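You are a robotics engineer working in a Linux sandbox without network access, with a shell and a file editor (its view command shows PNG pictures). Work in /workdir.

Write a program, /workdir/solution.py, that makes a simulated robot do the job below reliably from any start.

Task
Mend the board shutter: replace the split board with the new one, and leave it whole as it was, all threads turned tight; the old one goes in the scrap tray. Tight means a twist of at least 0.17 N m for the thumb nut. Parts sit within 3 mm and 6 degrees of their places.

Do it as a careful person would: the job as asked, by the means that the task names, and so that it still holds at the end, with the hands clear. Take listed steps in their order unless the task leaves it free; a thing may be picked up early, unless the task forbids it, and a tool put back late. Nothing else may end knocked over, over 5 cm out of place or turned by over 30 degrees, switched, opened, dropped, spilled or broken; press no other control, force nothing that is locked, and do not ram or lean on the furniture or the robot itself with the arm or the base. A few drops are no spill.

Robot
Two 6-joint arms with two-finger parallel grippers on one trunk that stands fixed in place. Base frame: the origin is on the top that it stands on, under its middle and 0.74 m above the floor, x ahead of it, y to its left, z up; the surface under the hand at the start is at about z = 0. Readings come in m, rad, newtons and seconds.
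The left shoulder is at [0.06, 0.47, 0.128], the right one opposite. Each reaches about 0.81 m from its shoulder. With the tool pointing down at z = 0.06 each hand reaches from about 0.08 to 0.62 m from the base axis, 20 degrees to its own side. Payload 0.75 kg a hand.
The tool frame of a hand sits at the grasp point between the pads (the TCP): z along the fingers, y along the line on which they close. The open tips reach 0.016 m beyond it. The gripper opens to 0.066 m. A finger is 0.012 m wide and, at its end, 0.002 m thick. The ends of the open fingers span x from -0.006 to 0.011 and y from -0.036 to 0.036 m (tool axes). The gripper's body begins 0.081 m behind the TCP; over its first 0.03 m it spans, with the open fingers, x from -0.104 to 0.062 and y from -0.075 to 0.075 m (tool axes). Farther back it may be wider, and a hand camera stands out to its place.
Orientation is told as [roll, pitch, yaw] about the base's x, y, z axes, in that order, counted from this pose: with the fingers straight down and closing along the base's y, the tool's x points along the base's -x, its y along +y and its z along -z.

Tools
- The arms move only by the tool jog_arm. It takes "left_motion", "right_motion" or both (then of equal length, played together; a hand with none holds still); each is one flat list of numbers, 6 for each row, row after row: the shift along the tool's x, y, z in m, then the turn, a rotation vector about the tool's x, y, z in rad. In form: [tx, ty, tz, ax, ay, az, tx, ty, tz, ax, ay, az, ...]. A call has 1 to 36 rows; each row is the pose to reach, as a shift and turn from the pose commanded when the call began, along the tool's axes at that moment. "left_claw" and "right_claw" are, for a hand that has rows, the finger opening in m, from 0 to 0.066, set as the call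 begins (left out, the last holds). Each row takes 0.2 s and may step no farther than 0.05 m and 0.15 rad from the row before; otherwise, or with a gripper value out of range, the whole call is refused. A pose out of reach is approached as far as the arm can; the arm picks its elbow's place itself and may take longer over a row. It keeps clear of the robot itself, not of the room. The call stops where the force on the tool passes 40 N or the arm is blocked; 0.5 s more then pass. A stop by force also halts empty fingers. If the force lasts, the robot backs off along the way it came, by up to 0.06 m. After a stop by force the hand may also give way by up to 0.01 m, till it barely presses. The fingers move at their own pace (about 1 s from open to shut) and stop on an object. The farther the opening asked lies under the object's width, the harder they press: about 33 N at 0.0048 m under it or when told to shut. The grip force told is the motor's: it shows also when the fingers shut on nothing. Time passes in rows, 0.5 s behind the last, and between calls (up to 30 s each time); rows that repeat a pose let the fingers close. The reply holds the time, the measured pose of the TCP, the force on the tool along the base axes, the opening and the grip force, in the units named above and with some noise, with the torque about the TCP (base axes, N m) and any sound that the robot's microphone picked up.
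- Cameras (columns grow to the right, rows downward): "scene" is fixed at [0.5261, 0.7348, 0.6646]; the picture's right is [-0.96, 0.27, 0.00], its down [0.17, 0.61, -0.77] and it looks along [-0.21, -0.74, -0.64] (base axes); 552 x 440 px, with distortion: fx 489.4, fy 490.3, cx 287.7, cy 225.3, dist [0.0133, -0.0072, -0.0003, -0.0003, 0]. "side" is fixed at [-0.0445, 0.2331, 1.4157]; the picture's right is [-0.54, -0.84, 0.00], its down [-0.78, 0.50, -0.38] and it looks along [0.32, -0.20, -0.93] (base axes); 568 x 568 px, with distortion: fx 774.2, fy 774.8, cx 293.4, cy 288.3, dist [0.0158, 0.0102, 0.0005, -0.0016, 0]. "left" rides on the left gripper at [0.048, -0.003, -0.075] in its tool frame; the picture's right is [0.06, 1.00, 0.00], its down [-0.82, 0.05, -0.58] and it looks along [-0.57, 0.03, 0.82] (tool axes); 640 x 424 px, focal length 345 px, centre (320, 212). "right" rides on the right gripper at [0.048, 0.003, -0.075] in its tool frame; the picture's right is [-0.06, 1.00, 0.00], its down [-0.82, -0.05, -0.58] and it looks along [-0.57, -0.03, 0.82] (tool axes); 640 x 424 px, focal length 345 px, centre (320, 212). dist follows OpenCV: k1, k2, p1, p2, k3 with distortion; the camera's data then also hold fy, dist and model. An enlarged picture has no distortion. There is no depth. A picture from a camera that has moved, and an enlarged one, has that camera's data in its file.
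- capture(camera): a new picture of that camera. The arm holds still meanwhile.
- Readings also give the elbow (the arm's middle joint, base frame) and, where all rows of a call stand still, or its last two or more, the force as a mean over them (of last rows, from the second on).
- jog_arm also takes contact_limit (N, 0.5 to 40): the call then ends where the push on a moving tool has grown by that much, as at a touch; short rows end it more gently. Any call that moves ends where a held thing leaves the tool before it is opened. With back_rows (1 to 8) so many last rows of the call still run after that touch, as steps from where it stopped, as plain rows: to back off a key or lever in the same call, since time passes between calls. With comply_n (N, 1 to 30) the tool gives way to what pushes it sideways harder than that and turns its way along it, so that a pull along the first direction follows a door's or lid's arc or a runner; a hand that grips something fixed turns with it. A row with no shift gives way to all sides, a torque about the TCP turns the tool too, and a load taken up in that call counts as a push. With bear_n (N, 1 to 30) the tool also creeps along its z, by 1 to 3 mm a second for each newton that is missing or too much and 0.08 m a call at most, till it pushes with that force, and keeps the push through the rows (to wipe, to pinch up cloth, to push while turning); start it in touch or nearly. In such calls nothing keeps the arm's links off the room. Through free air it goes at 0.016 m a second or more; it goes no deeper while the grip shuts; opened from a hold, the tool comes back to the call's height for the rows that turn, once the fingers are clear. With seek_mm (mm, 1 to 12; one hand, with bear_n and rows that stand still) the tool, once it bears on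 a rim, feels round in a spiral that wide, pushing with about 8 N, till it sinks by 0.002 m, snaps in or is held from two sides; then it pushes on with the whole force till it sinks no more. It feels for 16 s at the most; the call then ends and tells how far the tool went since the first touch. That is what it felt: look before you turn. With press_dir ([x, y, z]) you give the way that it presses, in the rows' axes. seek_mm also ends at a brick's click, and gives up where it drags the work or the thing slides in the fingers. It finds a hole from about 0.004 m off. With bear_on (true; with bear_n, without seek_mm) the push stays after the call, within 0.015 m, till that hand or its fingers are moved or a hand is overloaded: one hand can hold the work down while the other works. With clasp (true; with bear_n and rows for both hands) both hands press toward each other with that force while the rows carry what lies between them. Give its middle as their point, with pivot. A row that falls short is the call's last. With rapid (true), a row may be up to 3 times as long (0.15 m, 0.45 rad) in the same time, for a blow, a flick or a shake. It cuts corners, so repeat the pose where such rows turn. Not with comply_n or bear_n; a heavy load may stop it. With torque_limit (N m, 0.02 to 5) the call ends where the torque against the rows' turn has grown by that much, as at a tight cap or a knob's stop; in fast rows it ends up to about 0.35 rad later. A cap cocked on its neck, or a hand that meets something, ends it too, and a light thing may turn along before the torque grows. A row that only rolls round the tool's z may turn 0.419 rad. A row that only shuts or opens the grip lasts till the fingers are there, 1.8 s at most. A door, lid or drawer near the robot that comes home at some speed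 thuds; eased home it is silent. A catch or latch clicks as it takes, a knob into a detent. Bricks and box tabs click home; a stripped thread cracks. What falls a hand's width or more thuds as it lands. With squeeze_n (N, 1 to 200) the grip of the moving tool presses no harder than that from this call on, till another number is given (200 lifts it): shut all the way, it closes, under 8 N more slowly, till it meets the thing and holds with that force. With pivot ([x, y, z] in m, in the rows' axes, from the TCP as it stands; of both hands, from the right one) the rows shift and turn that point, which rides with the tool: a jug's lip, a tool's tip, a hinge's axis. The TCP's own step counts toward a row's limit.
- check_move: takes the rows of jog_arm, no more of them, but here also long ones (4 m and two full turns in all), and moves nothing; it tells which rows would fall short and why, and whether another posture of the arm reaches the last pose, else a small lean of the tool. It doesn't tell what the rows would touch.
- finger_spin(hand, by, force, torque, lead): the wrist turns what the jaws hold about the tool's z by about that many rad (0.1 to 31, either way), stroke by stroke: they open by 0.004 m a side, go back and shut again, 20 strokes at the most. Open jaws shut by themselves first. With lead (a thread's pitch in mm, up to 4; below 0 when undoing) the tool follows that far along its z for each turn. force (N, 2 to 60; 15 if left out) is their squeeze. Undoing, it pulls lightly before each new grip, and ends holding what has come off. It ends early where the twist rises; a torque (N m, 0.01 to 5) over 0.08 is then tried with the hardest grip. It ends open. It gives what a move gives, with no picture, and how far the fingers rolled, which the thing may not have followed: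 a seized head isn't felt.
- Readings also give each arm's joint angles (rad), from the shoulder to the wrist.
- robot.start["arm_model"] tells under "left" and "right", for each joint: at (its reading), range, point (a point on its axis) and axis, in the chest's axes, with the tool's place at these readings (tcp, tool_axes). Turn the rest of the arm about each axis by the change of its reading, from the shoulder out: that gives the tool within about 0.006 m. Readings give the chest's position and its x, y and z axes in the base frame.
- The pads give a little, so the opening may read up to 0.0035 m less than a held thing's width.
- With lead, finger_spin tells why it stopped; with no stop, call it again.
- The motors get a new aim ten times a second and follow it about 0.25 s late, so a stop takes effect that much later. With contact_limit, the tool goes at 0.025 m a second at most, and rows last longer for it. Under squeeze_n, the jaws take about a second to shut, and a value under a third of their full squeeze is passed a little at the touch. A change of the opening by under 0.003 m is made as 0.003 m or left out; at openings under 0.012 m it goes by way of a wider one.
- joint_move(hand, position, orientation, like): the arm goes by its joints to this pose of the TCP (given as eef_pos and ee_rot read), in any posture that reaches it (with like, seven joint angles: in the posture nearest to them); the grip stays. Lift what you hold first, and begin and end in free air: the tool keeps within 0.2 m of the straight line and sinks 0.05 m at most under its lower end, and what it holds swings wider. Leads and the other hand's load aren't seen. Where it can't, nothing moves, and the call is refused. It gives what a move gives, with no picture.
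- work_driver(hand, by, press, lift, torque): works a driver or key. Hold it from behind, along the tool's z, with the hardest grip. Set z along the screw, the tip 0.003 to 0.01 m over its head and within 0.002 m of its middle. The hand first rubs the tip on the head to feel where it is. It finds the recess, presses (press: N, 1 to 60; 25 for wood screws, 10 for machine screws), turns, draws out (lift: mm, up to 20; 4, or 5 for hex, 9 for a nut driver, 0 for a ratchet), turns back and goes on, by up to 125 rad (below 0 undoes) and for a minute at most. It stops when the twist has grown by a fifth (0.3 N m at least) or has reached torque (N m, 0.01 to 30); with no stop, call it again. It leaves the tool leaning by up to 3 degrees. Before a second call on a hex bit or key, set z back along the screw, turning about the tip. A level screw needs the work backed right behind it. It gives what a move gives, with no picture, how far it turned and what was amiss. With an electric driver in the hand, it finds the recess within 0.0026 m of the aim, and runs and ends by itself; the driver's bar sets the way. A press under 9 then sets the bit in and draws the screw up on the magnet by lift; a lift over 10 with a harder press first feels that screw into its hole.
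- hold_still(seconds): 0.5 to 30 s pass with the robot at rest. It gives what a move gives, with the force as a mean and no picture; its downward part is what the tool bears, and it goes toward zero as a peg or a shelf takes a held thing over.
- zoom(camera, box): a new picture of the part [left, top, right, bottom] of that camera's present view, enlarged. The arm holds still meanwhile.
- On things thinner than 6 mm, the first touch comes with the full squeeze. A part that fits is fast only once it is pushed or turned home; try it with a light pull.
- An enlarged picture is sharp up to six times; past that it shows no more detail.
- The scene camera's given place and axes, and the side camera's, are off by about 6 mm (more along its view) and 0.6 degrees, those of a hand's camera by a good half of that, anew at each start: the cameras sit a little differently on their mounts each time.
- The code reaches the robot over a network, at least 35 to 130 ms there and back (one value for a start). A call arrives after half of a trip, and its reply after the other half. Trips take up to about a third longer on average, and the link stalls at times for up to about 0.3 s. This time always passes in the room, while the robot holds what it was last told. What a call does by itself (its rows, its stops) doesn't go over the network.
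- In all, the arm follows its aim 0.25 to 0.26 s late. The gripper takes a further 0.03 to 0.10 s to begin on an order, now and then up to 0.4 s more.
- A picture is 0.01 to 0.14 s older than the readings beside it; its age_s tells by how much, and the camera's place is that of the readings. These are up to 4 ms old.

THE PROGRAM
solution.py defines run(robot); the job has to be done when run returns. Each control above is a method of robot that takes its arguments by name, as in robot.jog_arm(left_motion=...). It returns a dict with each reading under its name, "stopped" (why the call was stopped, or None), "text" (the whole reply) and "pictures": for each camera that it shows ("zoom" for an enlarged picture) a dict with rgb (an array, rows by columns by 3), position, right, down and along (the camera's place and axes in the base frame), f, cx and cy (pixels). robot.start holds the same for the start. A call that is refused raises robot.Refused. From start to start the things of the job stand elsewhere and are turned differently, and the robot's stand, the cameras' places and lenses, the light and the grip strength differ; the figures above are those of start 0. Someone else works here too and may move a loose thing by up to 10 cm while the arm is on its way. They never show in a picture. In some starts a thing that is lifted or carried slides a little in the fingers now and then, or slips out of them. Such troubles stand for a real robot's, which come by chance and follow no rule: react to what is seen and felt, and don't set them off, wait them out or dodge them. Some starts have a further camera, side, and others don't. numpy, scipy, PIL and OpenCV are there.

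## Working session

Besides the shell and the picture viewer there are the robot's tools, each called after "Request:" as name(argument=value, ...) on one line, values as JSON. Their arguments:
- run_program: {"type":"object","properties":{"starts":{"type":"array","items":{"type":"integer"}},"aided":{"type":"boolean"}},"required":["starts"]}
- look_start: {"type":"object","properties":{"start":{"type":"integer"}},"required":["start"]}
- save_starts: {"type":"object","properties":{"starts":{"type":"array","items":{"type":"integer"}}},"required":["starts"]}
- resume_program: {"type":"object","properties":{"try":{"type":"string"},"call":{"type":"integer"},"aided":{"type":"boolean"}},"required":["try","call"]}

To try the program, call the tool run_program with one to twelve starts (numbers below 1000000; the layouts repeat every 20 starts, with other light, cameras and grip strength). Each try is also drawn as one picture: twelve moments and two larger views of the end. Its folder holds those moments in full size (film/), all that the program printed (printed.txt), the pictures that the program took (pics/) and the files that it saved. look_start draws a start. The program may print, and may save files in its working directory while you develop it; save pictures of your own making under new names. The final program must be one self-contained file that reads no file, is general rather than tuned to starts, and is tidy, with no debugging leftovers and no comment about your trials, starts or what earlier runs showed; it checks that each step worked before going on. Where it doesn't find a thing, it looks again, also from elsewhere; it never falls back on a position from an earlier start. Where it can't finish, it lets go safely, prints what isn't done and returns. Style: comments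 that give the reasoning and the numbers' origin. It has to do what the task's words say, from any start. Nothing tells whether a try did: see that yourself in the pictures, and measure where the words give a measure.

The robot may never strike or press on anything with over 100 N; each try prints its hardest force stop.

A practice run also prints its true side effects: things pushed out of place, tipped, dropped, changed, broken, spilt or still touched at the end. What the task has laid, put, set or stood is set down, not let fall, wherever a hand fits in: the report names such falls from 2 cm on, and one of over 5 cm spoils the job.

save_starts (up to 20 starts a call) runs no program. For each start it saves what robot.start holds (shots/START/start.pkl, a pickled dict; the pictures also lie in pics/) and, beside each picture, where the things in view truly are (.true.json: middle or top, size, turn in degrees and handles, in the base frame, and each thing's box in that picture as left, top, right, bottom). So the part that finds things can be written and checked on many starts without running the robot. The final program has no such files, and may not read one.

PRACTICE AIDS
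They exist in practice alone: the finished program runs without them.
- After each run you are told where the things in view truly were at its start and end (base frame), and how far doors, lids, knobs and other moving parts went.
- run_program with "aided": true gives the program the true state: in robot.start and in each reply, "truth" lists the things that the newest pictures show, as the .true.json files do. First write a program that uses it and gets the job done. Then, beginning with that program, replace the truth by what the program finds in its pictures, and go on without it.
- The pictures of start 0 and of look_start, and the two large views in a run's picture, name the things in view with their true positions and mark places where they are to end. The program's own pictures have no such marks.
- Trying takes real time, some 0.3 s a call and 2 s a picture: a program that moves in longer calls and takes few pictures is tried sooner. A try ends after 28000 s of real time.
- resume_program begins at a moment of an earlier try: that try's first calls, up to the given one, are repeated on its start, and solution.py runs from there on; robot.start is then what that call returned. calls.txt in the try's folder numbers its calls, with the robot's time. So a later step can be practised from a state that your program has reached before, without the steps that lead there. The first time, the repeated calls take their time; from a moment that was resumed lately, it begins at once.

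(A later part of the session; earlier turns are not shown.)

```bash
cd /workdir; ls; ls dev runs; cat build.py; cat dev/geom.py; cat dev/vision.py
```

```text
build.py
dev
mont.py
pics
runs
shots
solution.py
start0
v
dev:
arm.py
base0.py
e1.py
fingerfit.py
geom.py
kinfit0.py
link_dev.py
posefit0.py
tools.py
view0.py
vision.py
x2.py
x_common.py

runs:
002_start0
003_start0
003_start6
004_start0
import sys,re
out=''
for m in sys.argv[1:]:
    t=open(f'dev/{m}.py').read()
    out+=re.sub(r'^from dev\..*\n','',t,flags=re.M)
open('solution.py','w').write(out)
compile(out,'solution.py','exec')
import numpy as np
import cv2
from scipy.spatial.transform import Rotation

MM = 0.001
DEG = np.pi / 180
DOWN = np.diag([-1.0, 1.0, -1.0])  # tool axes with the fingers straight down, closing along y


# ---------------------------------------------------------------- rigid poses (4 x 4 matrices)

def pose(p=(0, 0, 0), R=None):
    T = np.eye(4)
    T[:3, 3] = p
    if R is not None:
        T[:3, :3] = R
    return T


def rot(w):
    return Rotation.from_rotvec(np.array(w, float)).as_matrix()


def rotvec(R):
    return Rotation.from_matrix(R).as_rotvec()


def flat(x, y, z=0.0, yaw=0.0):
    return pose((x, y, z), rot((0, 0, yaw)))


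def inv(T):
    return pose(-T[:3, :3].T @ T[:3, 3], T[:3, :3].T)


def apply(T, X):
    return np.asarray(X, float) @ T[:3, :3].T + T[:3, 3]


def nudge(v):
    """The pose of a six-number step: shift, then rotation vector."""
    return pose(v[:3], rot(v[3:]))


def step_of(T):
    return np.r_[T[:3, 3], rotvec(T[:3, :3])]


def yaw_of(T):
    return np.arctan2(T[1, 0], T[0, 0])


def tilt_of(T):
    return np.arccos(min(1.0, abs(T[2, 2])))


def unit(v):
    v = np.asarray(v, float)
    return v / np.maximum(np.linalg.norm(v, axis=-1, keepdims=True), 1e-12)


def wrap(a, period=2 * np.pi):
    return (a + period / 2) % period - period / 2
from dev.geom import *


# ---------------------------------------------------------------- pictures and edges

def greenness(c):
    return (c[..., 1] - c[..., 0]) / (c[..., 1] + c[..., 0] + 12)


def blueness(c):
    return (c[..., 2] + 3) / (c.sum(-1) + 9)


def brightness(c):
    return np.log(c.sum(-1) / 3 + 12)


def goldness(c):
    return np.log(np.maximum((c[..., 0] + c[..., 1]) / 2 - c[..., 2], 0) + 15)


# For each kind of edge: a colour measure that falls from the inside to the outside, and the least fall that counts.
KINDS = {
    'green': (greenness, 0.05),
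    'bright': (brightness, 0.12),
    'dark': (lambda c: -brightness(c), 0.2),
    'gold': (goldness, 0.25),
    'bore': (lambda c: -goldness(c), 0.3),
    'iron': (blueness, 0.02),
}


class View:
    """One picture, with the hand's pose and opening as they were read with it."""

    def __init__(self, pic):
        self.img = pic['rgb'].astype(np.float32)
        self.h, self.w = self.img.shape[:2]
        self.f = pic['f']
        self.c = np.array([pic['cx'], pic['cy']]) - 0.5  # pixel centres lie on whole numbers here
        self.free = np.ones((self.h, self.w), bool)

    def project(self, Y):
        return Y[..., :2] / np.maximum(Y[..., 2:], 1e-3) * self.f + self.c

    def ray(self, uv):
        uv = np.asarray(uv, float)
        return np.concatenate([(uv - self.c) / self.f, np.ones(uv.shape[:-1] + (1,))], -1)

    def sees(self, Y, margin=4):
        uv = self.project(Y)
        ok = (Y[:, 2] > 0.02) & (uv > margin).all(1) & (uv < (self.w - 1 - margin, self.h - 1 - margin)).all(1)
        ij = np.where(ok[:, None], np.rint(uv), 0).astype(int)
        return ok & self.free[ij[:, 1], ij[:, 0]]

    def sample(self, uv):
        grid = uv.reshape(len(uv), -1, 2).astype(np.float32)
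        out = cv2.remap(self.img, grid, None, cv2.INTER_LINEAR, borderMode=cv2.BORDER_REPLICATE)
        return out.reshape(uv.shape[:-1] + (3,))

    def find_edges(self, uv, normal, kinds, reach):
        """Along each normal, the offset in pixels of the nearest good edge of its kind, and whether there is one."""
        n = len(uv)
        s = np.arange(-np.ceil(reach) - 4, np.ceil(reach) + 4.01, 0.5)
        side = np.c_[-normal[:, 1], normal[:, 0]]
        grid = uv[:, None, None] + s[:, None, None] * normal[:, None, None] + np.arange(-2, 3)[:, None] * side[:, None, None]
        colour = self.sample(grid).mean(2)
        fall = np.zeros((n, len(s)))
        for kind in set(kinds):
            measure, least = KINDS[kind]
            v = measure(colour[kinds == kind])
            fall[kinds == kind, 4:-4] = (v[:, :-8] - v[:, 8:]) / least
        slope = np.zeros((n, len(s)))
        slope[:, 2:-2] = np.linalg.norm(colour[:, 4:] - colour[:, :-4], axis=2)
        peak = (slope >= np.roll(slope, 1, 1)) & (slope > np.roll(slope, -1, 1)) & (slope > 4) & (np.abs(s) <= reach)
        score = np.where(peak & (fall > 1), np.minimum(fall, 2.5) * np.exp(-(s / reach) ** 2), 0)
        k = np.clip(score.argmax(1), 4, len(s) - 5)
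        i = np.arange(n)
        a, b, c = slope[i, k - 1], slope[i, k], slope[i, k + 1]
        fine = 0.25 * (a - c) / np.minimum(a - 2 * b + c, -1e-6)
        return s[k] + np.clip(fine, -0.5, 0.5), score.max(1) > 0


class Edges:
    """Points on a thing's edges: place, direction along the edge, a direction out of the thing, kind and weight."""

    def __init__(self):
        self.rows = []

    def add(self, X, along, out, kind, sigma):
        """One edge. Its points share most of their error (sigma, in m), so together they count as few."""
        X = np.atleast_2d(X)
        self.rows.append((X, np.broadcast_to(along, X.shape), np.broadcast_to(out, X.shape),
                          np.full(len(X), kind, 'U8'), np.full(len(X), sigma), np.full(len(X), len(self.rows))))

    def line(self, a, b, out, kind, sigma, gap=0.004):
        a, b = np.asarray(a, float), np.asarray(b, float)
        n = max(int(np.linalg.norm(b - a) / gap), 2)
        self.add(a + (b - a) * ((np.arange(n) + 0.5) / n)[:, None], unit(b - a), out, kind, sigma)

    def arc(self, centre, r, kind, sigma, a0=0.0, a1=2 * np.pi, n=24):
        a = a0 + (a1 - a0) * (np.arange(n) + 0.5) / n
        out = np.c_[np.cos(a), np.sin(a), 0 * a]
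        self.add(np.asarray(centre) + r * out, np.c_[-out[:, 1], out[:, 0], 0 * a], out, kind, sigma)

    def arrays(self):
        return [np.concatenate(c) for c in zip(*self.rows)]


def blocked(eye, X, lo, hi):
    """Whether the box lo..hi lies between each point X and the eye."""
    d = eye - X
    d = np.where(np.abs(d) < 1e-9, 1e-9, d)
    t0, t1 = (np.asarray(lo) - X) / d, (np.asarray(hi) - X) / d
    return np.maximum(np.minimum(t0, t1).max(1), 0) < np.minimum(np.maximum(t0, t1).min(1), 1)


class Fit:
    """A thing's pose in the camera, with the information (inverse covariance) of a step in the thing's own axes."""

    def __init__(self, T, info, share, count):
        self.T, self.info, self.share, self.count = T, info, share, count


def match(view, T, shape, screens, reach):
    """Pair the shape's visible edge points (at pose T in the camera) with edges in the picture."""
    eye = inv(T)[:3, 3]
    edges = Edges()
    shape.outline(edges, eye, view.f)
    X, along, out, kinds, sigma, group = edges.arrays()
    Y = apply(T, X)
    ok = view.sees(Y)
    for lo, hi in shape.covers:
        ok &= ~blocked(eye, X, lo, hi)
    for S, boxes in screens:
        Si = inv(S)
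        for lo, hi in boxes:
            ok &= ~blocked(apply(Si, eye), apply(Si, X), lo, hi)
    X, along, out, kinds, sigma, group, Y = (a[ok] for a in (X, along, out, kinds, sigma, group, Y))
    if len(X) < 6:
        return None
    uv = view.project(Y)
    t = unit(view.project(apply(T, X + 1e-4 * along)) - uv)
    normal = np.c_[t[:, 1], -t[:, 0]]
    normal *= np.sign(((view.project(apply(T, X + 1e-4 * out)) - uv) * normal).sum(1))[:, None]
    d, found = view.find_edges(uv, normal, kinds, reach)
    # An edge is good to 0.3 px plus its model's error, and counts as three independent points at most.
    px = np.hypot(0.3, sigma * view.f / Y[:, 2])
    crowd = np.maximum(np.bincount(group)[group] / 3, 1)
    return X, uv + d[:, None] * normal, normal, found, px, crowd


def fit(view, T, shape, prior, screens=(), reaches=(8, 4, 2.5, 2.5), home=None):
    """Refine a shape's pose T in the camera. prior is the information of a step from home (T, if left out);
    screens are (pose in the shape's axes, boxes) of things that may hide it."""
    home = T if home is None else home
    for reach in reaches:
        m = match(view, T, shape, screens, reach)
        if m is None:
            return Fit(home, np.zeros((6, 6)), 0.0, 0)
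        X, target, normal, found, px, crowd = m
        for _ in range(4):
            Y = apply(T, X)
            r = ((view.project(Y) - target) * normal).sum(1)
            g = view.f / Y[:, 2:] * np.c_[normal, -(normal * Y[:, :2]).sum(1) / Y[:, 2]] @ T[:3, :3]
            J = np.c_[g, np.cross(X, g)]
            scale = np.maximum(px, reach / 4)
            w = found / (1 + (r / (1.5 * scale)) ** 2) ** 2 / (scale ** 2 * crowd)
            info = J.T @ (J * w[:, None])
            T = T @ nudge(-np.linalg.solve(info + prior, J.T @ (w * r) + prior @ step_of(inv(home) @ T)))
    good = found & (np.abs(r) < np.maximum(1.2, 2 * px))
    result = Fit(T, info, good.mean(), int(good.sum()))
    result.debug = (view.project(apply(T, X)), target, good, r)
    return result


def spread(*sigmas):
    """The information matrix of independent errors of these sizes."""
    return np.diag(1 / np.array(sigmas, float) ** 2)


def adjoint(T):
    """Carries a step in the axes of T into the axes that T is given in."""
    R, p = T[:3, :3], T[:3, 3]
    A = np.zeros((6, 6))
    A[:3, :3] = A[3:, 3:] = R
    A[:3, 3:] = np.cross(p, R.T).T
    return A


def slab_outline(edges, eye, f, lo, hi, kind, sigma, bevel, creases=True):
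    """The edges of a box seen from above: top edges against the background, or foot and crease where a side shows."""
    for axis in (0, 1):
        for sign, at in ((-1, lo[axis]), (1, hi[axis])):
            out = np.eye(3)[axis] * sign
            a, b = np.array(lo, float), np.array(hi, float)
            a[axis] = b[axis] = at
            a[1 - axis] += 0.003
            b[1 - axis] -= 0.003
            front = (eye[axis] - at) * sign
            height = eye[2] - hi[2]
            # A rounded edge shows its outline a little inside the sharp corner.
            slant = np.arctan2(abs(front), height)
            inset = bevel * (1 - 1 / (np.cos(slant) + np.sin(slant)))
            side_px = f * (hi[2] - lo[2]) * front / (front ** 2 + height ** 2)
            if side_px < 0.5:
                shift = inset * (out + [0, 0, 1])
                edges.line([*a[:2], hi[2]] - shift, [*b[:2], hi[2]] - shift, out, kind, sigma)
            elif side_px > 4:
                shift = inset * (out - [0, 0, 1])
                edges.line([*a[:2], lo[2]] - shift, [*b[:2], lo[2]] - shift, out, kind, 2 * sigma)
                if creases:
                    shift = 0.3 * bevel * (out + [0, 0, 1])
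                    edges.line([*a[:2], hi[2]] - shift, [*b[:2], hi[2]] - shift, out, 'bright', 2 * sigma)
```

```bash
cd /workdir; cat dev/arm.py; cat dev/link_dev.py; cat dev/x_common.py; cat dev/x2.py; cat dev/tools.py; cat mont.py
```

```text
from dev.vision import *


# ---------------------------------------------------------------- the hand and its camera

# Corners of one finger in tool axes, y counted from its inner face; measured in the hand cameras' pictures.
TIP_NEAR, TIP_FAR, TIP_OUTER = (0.00835, 0, 0.016), (-0.00155, 0, 0.016), (0.00835, 0.002, 0.016)
ROOT_FAR, ROOT_OUTER = (-0.0213, 0.0054, -0.04), (0.01975, 0.02586, -0.04)
FINGER_HULLS = (
    (TIP_NEAR, TIP_FAR, TIP_OUTER, ROOT_FAR, ROOT_OUTER, (-0.0266, 0.0068, -0.055), (-0.03, 0.05, -0.055)),
    (ROOT_OUTER, (0.01975, 0.008, -0.04), (0.01975, 0.07, -0.04), (-0.03, 0.07, -0.04), (-0.03, 0.02, -0.04)))
TIP = 0.016  # the tips' reach beyond the TCP
OPEN = 0.066


def finger_points(points, gap, sign):
    return (np.array(points, float) + (0, gap / 2, 0)) * (1, sign, 1)


class Fingers:
    """The fingers' outline as the hand's own camera sees it, in tool axes."""
    covers = ()

    def __init__(self, gap):
        self.gap = gap

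    def outline(self, edges, eye, f):
        for sign in (-1, 1):
            for a, b, t0, t1, out in ((ROOT_OUTER, TIP_OUTER, 0.3, 0.97, (1, 0, 0)),
                                      (TIP_NEAR, TIP_FAR, 0.15, 0.85, (0, -1, 0)),
                                      (TIP_FAR, ROOT_FAR, 0.03, 0.8, (0, -1, 0))):
                a, b = finger_points((a, b), self.gap, sign)
                edges.line(a + t0 * (b - a), a + t1 * (b - a), np.multiply(out, (1, sign, 1)), 'dark', 0.0, 0.002)


class Chain:
    """The arm's six turning joints as robot.start tells them."""

    def __init__(self, model, chest):
        self.moving = [i for i, axis in enumerate(model['axis']) if np.linalg.norm(axis) > 0.5]
        self.at = np.array(model['at'])[self.moving]
        self.range = np.array(model['range'])[self.moving]
        self.point = apply(chest, np.array(model['point'])[self.moving])
        self.axis = unit(np.array(model['axis'])[self.moving] @ chest[:3, :3].T)
        self.tool = chest @ pose(model['tcp'], Rotation.from_matrix(np.array(model['tool_axes']).T).as_matrix())

    def forward(self, q):
        """The tool's pose and each joint's point and axis."""
        turns = Rotation.from_rotvec(self.axis * (q - self.at)[:, None]).as_matrix()
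        T, points, axes = np.eye(4), [], []
        for p, a, R in zip(self.point, self.axis, turns):
            points.append(apply(T, p))
            axes.append(T[:3, :3] @ a)
            T = T @ pose(p - R @ p, R)
        return T @ self.tool, np.array(points), np.array(axes)

    def jacobian(self, q):
        """The tool's step, in its own axes, for a turn of each joint."""
        T, points, axes = self.forward(q)
        return np.c_[np.cross(axes, T[:3, 3] - points) @ T[:3, :3], axes @ T[:3, :3]].T

    def load(self, q):
        """The weight's torque on each joint, with rough masses (kg) for the links of such an arm."""
        T, points, axes = self.forward(q)
        middles = np.r_[(points[1:5] + points[2:6]) / 2, [apply(T, (0, 0, -0.1))]]
        weights = np.outer((0.8, 0.35, 0.4, 0.2, 0.6), (0, 0, -9.8))
        return np.array([axes[j] @ np.cross(middles[max(j - 1, 0):] - points[j], weights[max(j - 1, 0):]).sum(0)
                         for j in range(6)])


class Arm:
    """One arm. All poses are true ones in the job's frame: the gap between reading and truth is modelled as joint
    offsets, sag under weight, a shift of the arm's foot and one of the tool, and is learnt from pictures."""

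    ERROR_SIZE = np.r_[[0.04] * 6, 1e-5, 0.002, 0.005, 0.012, 0.012, 1e-5, [0.004] * 3, [0.008] * 3, [0.0004] * 3, [0.003] * 3]
    BAND = np.array([5, 10, 9, 5, 4.5, 4.5]) * 1e-3  # rad by which friction lets each joint rest off its aim

    def __init__(self, link, side):
        self.link, self.side = link, side
        start = link.last
        chest = pose(start['chest position'], np.array(start['chest axes']).T)
        self.chain = Chain(start['arm_model'][side], chest)
        self.sign = 1 if side == 'left' else -1
        # The camera's mount as the robot's description gives it; find_mount refines it.
        self.mount = pose((0.0479, -0.003 * self.sign, -0.0747),
                          rot((0, 0, -0.0597 * self.sign)) @ rot((0, -0.6129, 0)) @ rot((0, 0, np.pi / 2)))
        self.base = np.eye(4)
        self.error = np.zeros(24)
        self.cov = np.diag(self.ERROR_SIZE ** 2)
        self.fixed_at = None
        self.lag = np.zeros(6)

    def reading(self, name):
        return self.link.last[self.side + '_' + name]

    @property
    def q(self):
        return np.array(self.reading('joint angles'))[self.chain.moving]

    @property
    def gap(self):
        return self.reading('finger_gap')

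    @property
    def force(self):
        return self.base[:3, :3] @ self.reading('wrist_force')

    def read_pose(self):
        return pose(self.reading('eef_pos'), Rotation.from_euler('xyz', self.reading('ee_rot')).as_matrix() @ DOWN)

    def model(self, q, error=None):
        """The tool's true pose at joint readings q."""
        e = self.error if error is None else error
        bent = self.chain.forward(q + e[:6] + e[6:12] * self.chain.load(q))[0]
        return self.base @ nudge(e[12:18]) @ bent @ nudge(e[18:24])

    def joints(self):
        """The joint angles that go with the pose reading, which has more digits than their own."""
        q = self.q
        miss = step_of(inv(self.chain.forward(q)[0]) @ self.read_pose())
        return q, miss

    def where(self):
        q, miss = self.joints()
        return self.model(q) @ nudge(miss)

    def solve(self, H, q):
        """Joint readings near q at which the tool truly is at H, or None."""
        for _ in range(40):
            miss = step_of(inv(self.model(q)) @ H)
            if np.abs(miss).max() < 2e-5:
                inside = (q > self.chain.range[:, 0] + 0.02) & (q < self.chain.range[:, 1] - 0.02)
                return q if inside.all() else None
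            J = self.chain.jacobian(q)
            turn = np.linalg.solve(J.T @ J + 1e-5 * np.eye(6), J.T @ miss)
            q = q + turn * min(1, 0.3 / np.abs(turn).max())
        return None

    # ---- seeing

    def look(self, box=None):
        """A picture from this hand, with the fingers masked; box picks a part to enlarge."""
        if box is None:
            view = View(self.link.call('capture', camera=self.side)['pictures'][self.side])
        else:
            view = View(self.link.call('zoom', camera=self.side, box=[int(b) for b in box])['pictures']['zoom'])
        self.mask_fingers(view)
        return view

    def mask_fingers(self, view):
        hidden = np.zeros((view.h, view.w), np.uint8)
        for sign in (-1, 1):
            for hull in FINGER_HULLS:
                uv = view.project(apply(inv(self.mount), finger_points(hull, self.gap, sign)))
                cv2.fillConvexPoly(hidden, cv2.convexHull(np.int32(uv)), 1)
        view.fingers = hidden > 0
        view.free = cv2.dilate(hidden, np.ones((11, 11), np.uint8)) == 0

    def find_mount(self, view):
        """Fit the camera's mount to the fingers' outline. The mount is off by some 3 mm and 0.3 degrees."""
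        view.free[:] = True
        A = adjoint(inv(self.mount))
        prior = A.T @ spread(*[0.003] * 3, *[0.005] * 3) @ A
        home = inv(self.mount)
        tries = [fit(view, home @ pose(shift), Fingers(self.gap), prior, reaches=(20, 12, 6, 3, 2.5), home=home)
                 for shift in [(0, 0, 0)] + [(x, y, 0) for x in (-0.004, 0.004) for y in (-0.004, 0.004)]]
        best = max(tries, key=lambda f: f.count)
        if best.share > 0.6:
            self.mount = inv(best.T)
        self.mask_fingers(view)
        return best

    def camera(self):
        return self.where() @ self.mount

    def tool_cov(self):
        """How unsure the tool's true pose is just now (a step in tool axes), and its change with the error model."""
        q = self.q
        here = inv(self.model(q))
        J = np.array([step_of(here @ self.model(q, self.error + d)) for d in np.eye(24) * 1e-5]).T / 1e-5
        return J @ self.cov @ J.T, J

    def encoder_cov(self):
        """The encoders count in steps of 1.5 mrad, which is 0.44 mrad rms."""
        J = self.chain.jacobian(self.q)
        return J @ J.T * 0.0005 ** 2

    def drift(self):
        """Let the model give a little as the hand travels: it isn't exact, and the work may have shifted."""
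        H = self.where()
        way = 0.0 if self.fixed_at is None else np.linalg.norm(step_of(inv(self.fixed_at) @ H) * (1, 1, 1, .1, .1, .1))
        A = adjoint(inv(self.base) @ pose(H[:3, 3]))
        size = np.r_[[0.0001 + 0.003 * way] * 3, [0.0004 + 0.01 * way] * 3]
        self.cov[12:18, 12:18] += A @ np.diag(size ** 2) @ A.T
        self.fixed_at = H

    def learn(self, H, info):
        """Take in that the tool truly is at H, known as well as info tells (a Kalman step, iterated)."""
        before = self.error.copy()
        L = np.linalg.cholesky(info + 1e-3 * np.eye(6)).T
        noise = np.eye(6) + L @ self.encoder_cov() @ L.T
        for _ in range(3):
            J = L @ self.tool_cov()[1]
            gain = self.cov @ J.T @ np.linalg.inv(J @ self.cov @ J.T + noise)
            self.error = before + gain @ (L @ step_of(inv(self.where()) @ H) + J @ (self.error - before))
        self.cov = self.cov - gain @ J @ self.cov
        self.cov = (self.cov + self.cov.T) / 2

    # ---- moving

    def rows(self, path):
        """Rows for jog_arm from a path of joint aims that begins at the present aim."""
        first = inv(self.chain.forward(path[0])[0])
        return [float(v) for q in path[1:] for v in step_of(first @ self.chain.forward(q)[0])]

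    def jog(self, path, claw=None, **options):
        if claw is not None:
            options[self.side + '_claw'] = float(claw)
        return self.link.call('jog_arm', **{self.side + '_motion': self.rows(path)}, **options)
import pickle
class Link:
    def __init__(s,robot):
        s.robot=robot; s.last=dict(robot.start); s.n=0; s.log=[('start',{},robot.start)]; s.out=open('out.txt','w')
    def call(s,name,**k):
        r=getattr(s.robot,name)(**k); s.n+=1
        s.last.update(r)
        s.log.append((name,k,dict(s.last,pictures=r.get('pictures',{}))))
        return r
    def say(s,*a): print(s.n,'t%.0f'%s.last['time'],*a,file=s.out,flush=True)
    def save(s): pickle.dump(s.log,open('log.pkl','wb'))
np.set_printoptions(suppress=True,linewidth=200)
def mm(v,d=1): return np.round(np.asarray(v)*1e3,d)
class Sh:
    def __init__(s,nuts=True):
        s.nuts=nuts; s.covers=covers=[]
        for y in(-.105,.105):
            covers.append(((-.13,y-.0185,.0445),(.108,y+.0185,.049)))
            for x in(-.071,.071): covers.append(((x-.014,y-.014,.049),(x+.014,y+.014,.0635)))
        covers.append(((-.0285,-.171,.03),(.0285,.171,.0445)))
        for x in(-.071,.071): covers.append(((x-.026,-.168,.031),(x+.026,.168,.043)))
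    def outline(s,E,eye,f):
        for x in(-.071,.071):
            slab_outline(E,eye,f,(x-.0275,-.17,.03),(x+.0275,.17,.044),'green',0.0001,0.001)
            for y in(-.105,.105):
                if s.nuts: E.arc((x,y,.064),.0031,'bore',0.0001,n=12); E.arc((x,y,.064),.0118,'gold',0.0003,n=24)
def fix(arm,shape,view=None,learn=True):
    view=view or arm.look(); arm.drift()
    H=arm.where(); cov=arm.tool_cov()[0]+arm.encoder_cov(); A=adjoint(inv(H)); prior=A.T@np.linalg.inv(cov)@A
    home=inv(H@arm.mount); best=None
    big=np.sqrt(np.diag(cov))[3:].max()>0.012
    rng=np.random.default_rng(0)
    for k in range(30 if big else 1):
        d=rng.multivariate_normal(np.zeros(6),cov)*(k>0)
        F=fit(view,inv(H@nudge(d)@arm.mount),shape,prior,reaches=(25,15,8,4,2.5,2.5) if big else (8,4,2.5,2.5),home=home)
        if best is None or F.count*F.share>best.count*best.share: best=F
        if best.share>.85: break
    Hm=inv(best.T)@inv(arm.mount); A=adjoint(Hm)
    if best.share>.6 and learn: arm.learn(Hm,A.T@best.info@A)
    arm.link.say('fix',arm.side,'%.2f'%best.share,best.count,'surprise',mm(step_of(inv(H)@Hm)),'at',mm(Hm[:3,3]),mm(rotvec(Hm[:3,:3]@DOWN.T)))
    return Hm
def tool(x,y,z,yaw=0): return pose((x,y,z),rot((0,0,yaw))@DOWN)
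def go(arm,H,speed=0.03,claw=None,hold=0,**opt):
    H0=arm.where(); q,miss=arm.joints(); d=step_of(inv(H0)@H)
    n=int(max(np.linalg.norm(d[:3])/speed,np.linalg.norm(d[3:])/0.12))+1
    path=[q]
    for i in range(n):
        path.append(arm.solve(H0@nudge(d*(i+1)/n)@inv(nudge(miss)),path[-1]))
    return arm.jog(path+[path[-1]]*hold,claw,**opt)
SIGNS=np.array([1,1,-1,1,1,1.])
def wiggle(arm,H,hi=1.6,lo=0.5,n=10,rep=2):
    q,miss=arm.joints(); g=arm.solve(H@inv(nudge(miss)),q) if H is not None else q
    path=[q]
    for k,a in enumerate(np.linspace(hi,lo,n)): path+=[g+(-1)**k*a*arm.BAND*SIGNS]*rep
    arm.jog(path+[g,g])
def state(arm,tag,H=None):
    W=arm.where()
    arm.link.say(tag,'at',mm(W[:3,3]),mm(rotvec(W[:3,:3]@DOWN.T)),'' if H is None else mm(step_of(inv(H)@W)),'F',arm.reading('wrist_force'),arm.reading('ft_torque'),'gap',arm.gap,arm.reading('grip_force'),arm.link.last['stopped'])
def setup(robot,y0=-.055):
    link=Link(robot); arms={s:Arm(link,s) for s in('left','right')}
    for a in arms.values():
        a.base=inv(flat(.3,y0))
        F=a.find_mount(View(robot.start['pictures'][a.side])); link.say('mount',F.share,mm(a.mount[:3,3]))
    return link,arms['left'],arms['right']
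def text(r): return ' | '.join(l for l in r['text'].split('\n') if not l.startswith(('left_','right_','chest','time')))
def run(robot):
    link,L,R=setup(robot)
    try:
        go(L,tool(-.05,.3,.22))
        for H in(tool(-.1,-.06,.22),tool(-.08,-.105,.14),tool(-.071,-.105,.09)):
            go(R,H); fix(R,Sh())
        H=tool(-.071,-.105,.09)
        for hi,lo,n,rep in((1.6,.5,10,2),(2.5,.6,16,1),(1.8,.8,8,3),(3,.5,30,1)):
            link.say('variant',hi,lo,n,rep)
            base=None
            for d in([1,0,0],[-1,0,0],[0,1,0],[0,-1,0],[0,0,1]):
                q=R.q; g=R.solve(pose(np.array(d)*.015)@R.where(),q); R.jog([q,g,g,q])
                a=R.q; wiggle(R,None,hi,lo,n,rep)
                if base is None: base=R.q; Hb=R.where()
                link.say('   before',mm(a-base,0),'after',mm(R.q-base,0),mm(step_of(inv(Hb)@R.where())))
        for i in range(4):
            wiggle(R,H); state(R,'settle',H); fix(R,Sh())
        link.say(link.call('check_move',right_motion=[0,0,-.01,0,0,0,0,.9,0,0,0,0])['text'])
        H=tool(-.071,-.105,.0675)
        go(R,H,speed=.008,claw=.04); state(R,'down',H)
        for i in range(2):
            wiggle(R,H); state(R,'settle',H)
        fix(R,Sh())
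        for i in range(4):
            r=link.call('finger_spin',hand='right',by=-20,lead=-1.0,torque=0.6,force=20); link.say(text(r)); state(R,'spun',H); R.look()
            link.call('zoom',camera='scene',box=[270,135,340,191])
            if R.gap<.027: break
    finally:
        link.save()
import pickle
from dev.vision import *
from mont import mont
def draw(view,fits,scale=1.5,gain=1.0):
    im=cv2.resize((np.clip((view.img/255)**0.7*gain,0,1)*255).astype(np.uint8)[:,:,::-1],None,fx=scale,fy=scale,interpolation=cv2.INTER_CUBIC)
    for F in fits:
        if not hasattr(F,'debug'): continue
        for u,ok in zip(F.debug[0],F.debug[2]):
            cv2.circle(im,tuple(int(x) for x in ((u+.5)*scale-.5)*16),20,(255,255,0) if ok else (0,0,255),-1,cv2.LINE_AA,4)
    return im
def read_pose(r,h): return pose(r[h+'_eef_pos'],Rotation.from_euler('xyz',r[h+'_ee_rot']).as_matrix()@DOWN)
def cam_pose(p):
    u,_,vt=np.linalg.svd(np.c_[p['right'],p['down'],p['along']]); return pose(p['position'],u@vt)
import sys, cv2, numpy as np
def mont(files,out,n=2,scale=1):
    ims=[cv2.imread(f) if isinstance(f,str) else f for f in files]
    H=max(i.shape[0] for i in ims); W=max(i.shape[1] for i in ims)
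    P=[]
    for f,i in zip(files,ims):
        p=np.zeros((H,W,3),np.uint8); p[:i.shape[0],:i.shape[1]]=i
        if isinstance(f,str): cv2.putText(p,f.split('/')[-1][:-4],(4,H-8),0,0.6,(255,255,255),2)
        P.append(p)
    while len(P)%n: P.append(np.zeros((H,W,3),np.uint8))
    m=np.vstack([np.hstack(P[i:i+n]) for i in range(0,len(P),n)])
    if scale!=1: m=cv2.resize(m,None,fx=scale,fy=scale,interpolation=cv2.INTER_AREA if scale<1 else cv2.INTER_CUBIC)
    cv2.imwrite(out,m)
if __name__=='__main__':
    mont(sys.argv[3:],'v/m.png',int(sys.argv[1]),float(sys.argv[2]))
```

View /workdir/start0/pics/000_scene.png

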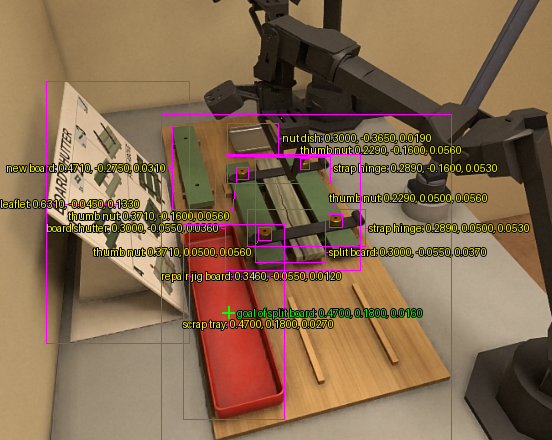

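```bash
cd /workdir; ls runs/004_start0 runs/004_start0/pics runs/003_start0/pics | head -120; cat shots/0/pics/000_scene.true.json | head -c 5000
```

```text
runs/003_start0/pics:
000_left.json
000_left.png
000_right.json
000_right.png
000_scene.json
000_scene.png
000_side.json
000_side.png
003_right.json
003_right.png
006_right.json
006_right.png
008_right.json
008_right.png
010_right.json
010_right.png
012_right.json
012_right.png
014_right.json
014_right.png
017_right.json
017_right.png
019_right.json
019_right.png
021_right.json
021_right.png
023_right.json
023_right.png
025_right.json
025_right.png
028_right.json
028_right.png
030_right.json
030_right.png
032_right.json
032_right.png
034_right.json
034_right.png
036_right.json
036_right.png
039_right.json
039_right.png
041_right.json
041_right.png
043_right.json
043_right.png
045_right.json
045_right.png
047_right.json
047_right.png
050_right.json
050_right.png
052_right.json
052_right.png
054_right.json
054_right.png
057_right.json
057_right.png
059_right.json
059_right.png
061_right.json
061_right.png
063_right.json
063_right.png
066_right.json
066_right.png
068_right.json
068_right.png
071_right.json
071_right.png
121_right.json
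121_right.png
123_right.json
123_right.png
125_right.json
125_right.png
128_right.json
128_right.png
130_right.json
130_right.png
134_left.json
134_left.png
136_left.json
136_left.png
139_left.json
139_left.png
141_left.json
141_left.png
143_left.json
143_left.png
145_left.json
145_left.png
147_left.json
147_left.png
149_left.json
149_left.png
152_left.json
152_left.png
154_left.json
154_left.png
156_left.json
156_left.png
158_left.json
158_left.png
160_left.json
160_left.png
163_left.json
163_left.png
165_left.json
165_left.png
167_left.json
167_left.png
169_left.json
169_left.png
171_left.json
171_left.png
173_left.json
173_left.png
176_left.json
{"time_s": 0.0, "things": [{"name": "new board", "centre": [0.471, -0.275, 0.031], "size": [0.34, 0.055, 0.014], "yaw": -90.0, "tilt": 0, "foot_top_z": [0.024, 0.038], "box": [172, 125, 215, 209]}, {"name": "strap hinge", "centre": [0.289, 0.05, 0.053], "size": [0.034, 0.234, 0.018], "yaw": -90.0, "tilt": 0, "foot_top_z": [0.044, 0.062], "box": [247, 209, 365, 246]}, {"name": "strap hinge", "centre": [0.289, -0.16, 0.053], "size": [0.034, 0.234, 0.018], "yaw": -90.0, "tilt": 0, "foot_top_z": [0.044, 0.062], "box": [227, 156, 330, 183]}, {"name": "thumb nut", "centre": [0.229, 0.05, 0.056], "size": [0.025, 0.025, 0.016], "yaw": -90.0, "tilt": 0, "foot_top_z": [0.048, 0.064], "box": [329, 214, 342, 227]}, {"name": "thumb nut", "centre": [0.371, 0.05, 0.056], "size": [0.025, 0.025, 0.016], "yaw": -90.0, "tilt": 0, "foot_top_z": [0.048, 0.064], "box": [258, 227, 271, 240]}, {"name": "thumb nut", "centre": [0.229, -0.16, 0.056], "size": [0.025, 0.025, 0.016], "yaw": -90.0, "tilt": 0, "foot_top_z": [0.048, 0.064], "box": [300, 158, 309, 169]}, {"name": "thumb nut", "centre": [0.371, -0.16, 0.056], "size": [0.025, 0.025, 0.016], "yaw":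 -90.0, "tilt": 0, "foot_top_z": [0.048, 0.064], "box": [236, 167, 248, 179]}, {"name": "split board", "centre": [0.3, -0.055, 0.037], "size": [0.34, 0.055, 0.014], "yaw": -90.0, "tilt": 0, "foot_top_z": [0.03, 0.044], "box": [255, 157, 325, 262]}, {"name": "scrap", "top": [0.47, 0.18, 0.016], "size": [0.379, 0.094], "yaw": -90.0}, {"name": "board shutter", "centre": [0.3, -0.055, 0.036], "size": [0.34, 0.197, 0.047], "yaw": -90.0, "tilt": 0, "foot_top_z": [0.012, 0.059], "box": [225, 154, 360, 270]}, {"name": "repair jig board", "centre": [0.346, -0.055, 0.012], "size": [0.9, 0.36, 0.024], "yaw": -90.0, "tilt": 0, "foot_top_z": [0.0, 0.024], "box": [161, 114, 451, 443]}, {"name": "scrap tray", "centre": [0.47, 0.18, 0.027], "size": [0.385, 0.1, 0.03], "yaw": -90.0, "tilt": 0, "foot_top_z": [0.012, 0.042], "box": [183, 224, 284, 419]}, {"name": "nut dish", "centre": [0.3, -0.365, 0.019], "size": [0.12, 0.12, 0.014], "yaw": -90.0, "tilt": 0, "foot_top_z": [0.012, 0.026], "box": [227, 123, 278, 155]}, {"name": "leaflet", "centre": [0.631, -0.045, 0.133], "size": [0.42, 0.193, 0.265], "yaw": -90.0, "tilt": 0, "foot_top_z": [0.0, 0.265], "box": [46, 81, 189, 343]}]}
```

```bash
cd /workdir; ls runs/004_start0/pics | grep png; tail -30 runs/004_start0/out.txt; f=$(ls runs/004_start0/pics/*right.png | sed -n '2p;4p;9p;12p'); python3 mont.py 2 1 $f
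```

```text
000_left.png
000_right.png
000_scene.png
000_side.png
003_right.png
006_right.png
008_right.png
070_right.png
073_right.png
075_right.png
078_right.png
084_right.png
087_right.png
088_zoom.png
091_right.png
092_zoom.png
095_right.png
096_zoom.png
099_right.png
100_zoom.png
33 t84    before [  2.  14. -12.   5.   0.  -4.] after [ 0.  2. -2. -2. -3. -2.] [-1.   1.3 -0.2 -4.  -1.  -2. ]
35 t91    before [-11.  -7.   7.   2.   0. -12.] after [ 0.  4. -2.  2.  0. -2.] [ 0.1  1.5  0.4 -2.1  3.  -1. ]
37 t98    before [  0.  -3. -16.   2.   7.  -4.] after [-5.  4. -3.  2. -5. -7.] [-2.3  1.5 -0.  -5.1 -1.1  0. ]
37 t98 variant 3 0.5 30 1
39 t106    before [ -7.   8. -12.   2.   3. -13.] after [0. 0. 0. 0. 0. 0.] [ 0.  0.  0.  0. -0. -0.]
41 t115    before [ 5. -9.  9.  0.  0.  3.] after [ 2.  0. -2. -2.  5. -2.] [ 0.9 -0.7  0.6  7.9  3.1 -5.1]
43 t123    before [  5.  14. -16.  -2.   8.   3.] after [ 2.  1. -3. -2.  1.  1.] [ 0.1  1.   0.2  2.1  0.  -0.1]
45 t131    before [ -3. -11.   9.  -2.  -2.  -4.] after [-2.  0. -2.  2.  1. -6.] [-0.2  0.4 -0.2  0.9  3.  -3. ]
47 t139    before [-2. -9. -9.  2.  1. -6.] after [ 0. -2. -3.  3.  1. -7.] [ 0.4  1.  -0.7 -1.1  1.9 -6.1]
48 t144 settle at [ -69.9 -105.1   88.5] [-1.3  0.9 -4.8] [-1.1 -0.1  1.5  1.3  0.9  4.8] F [0.0, 2.6, 0.1] [-0.05, 0.05, -0.02] gap 0.0659 0.1 None
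49 t144 fix right 0.96 217 surprise [ 0.1  0.1 -0.3 -0.4 -0.3 -0.2] at [ -69.9 -105.    88.8] [-0.8  0.6 -4.6]
50 t149 settle at [ -71.2 -104.9   90.4] [1.  0.7 2.4] [ 0.2  0.1 -0.4 -1.   0.7 -2.4] F [0.2, 1.2, 0.3] [0.01, 0.0, 0.0] gap 0.0659 0.0 None
51 t149 fix right 0.95 219 surprise [ 0.1  0.1 -0.  -0.   0.5 -0.3] at [ -71.3 -104.8   90.5] [1.  1.2 2.7]
52 t154 settle at [ -71.8 -105.    89.8] [-4.1 -1.   0.5] [ 0.8 -0.   0.2  4.1 -1.  -0.5] F [-0.7, -1.2, -0.9] [0.02, -0.03, 0.01] gap 0.0659 0.0 None
53 t154 fix right 0.96 218 surprise [ 0.  -0.1  0.1  0.4  0.4 -0.1] at [ -71.8 -105.1   89.7] [-4.5 -0.6  0.6]
54 t159 settle at [ -70.2 -103.8   90.6] [ 5.8 -3.1  2.6] [-0.8  1.2 -0.6 -5.8 -3.1 -2.6] F [1.1, 1.4, 0.2] [-0.02, 0.02, 0.01] gap 0.0659 0.1 None
55 t159 fix right 0.94 216 surprise [-0.  -0.1 -0.2  0.1 -0.2  0. ] at [ -70.2 -104.    90.8] [ 5.8 -3.2  2.6]
56 t159 right hand would fall short: row 2 (row 2: the arm is stretched; short by 0.657 m and 0.0 rad; no clear posture reaches the last pose from here)
57 t160 down at [ -70.8 -104.2   72.7] [14.5 -4.9  1.4] [ -0.2   0.8  -5.2 -14.5  -4.9  -1.4] F [0.9, 0.1, 0.4] [-0.07, -0.01, 0.02] gap 0.04 0.1 None
58 t165 settle at [ -71.8 -107.4   62.4] [-18.4   5.5  -6. ] [ 0.8 -2.4  5.1 18.4  5.5  6. ] F [0.7, 1.3, 0.5] [-0.03, 0.06, -0.01] gap 0.04 0.2 None
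59 t170 settle at [ -71.3 -105.9   67.1] [-6.4  3.3 -0.9] [ 0.3 -0.9  0.4  6.4  3.3  0.9] F [-0.4, -0.2, -1.3] [0.0, -0.02, 0.0] gap 0.04 0.0 None
60 t170 fix right 0.95 131 surprise [ 0.  -0.3 -0.1  0.6  0.3 -0.3] at [ -71.3 -106.1   67.2] [-6.9  3.6 -0.6]
61 t240 fingers rolled: -16.232 | strokes: 6
61 t240 spun at [ -71.4 -106.2   67.2] [   -8.     -0.6 -2675.8] [   0.4   -1.2    0.3    8.    -0.6 2675.8] F [0.2, 0.4, 0.5] [0.03, -0.04, -0.01] gap 0.0385 0.0 None
64 t313 fingers rolled: -15.882 | strokes: 6
64 t313 spun at [ -71.1 -106.    68.2] [  -17.     10.  -2543.7] [   0.1   -1.    -0.7   17.    10.  2543.7] F [-0.9, -1.2, 0.3] [0.0, -0.02, 0.0] gap 0.0355 0.1 None
67 t385 fingers rolled: -15.708 | strokes: 6
67 t385 spun at [ -69.7 -105.5   70.6] [  -17.3    19.9 -2583.7] [  -1.3   -0.5   -3.1   17.3   19.9 2583.7] F [-0.4, 0.4, -0.7] [0.04, -0.02, -0.04] gap 0.0355 0.1 None
70 t460 fingers rolled: -15.708 | strokes: 6
70 t460 spun at [ -69.8 -105.    76.8] [  -12.5    27.  -2613.3] [  -1.2    0.    -9.3   12.5   27.  2613.3] F [0.6, 1.3, 0.0] [0.0, 0.04, 0.05] gap 0.0355 0.0 None
```

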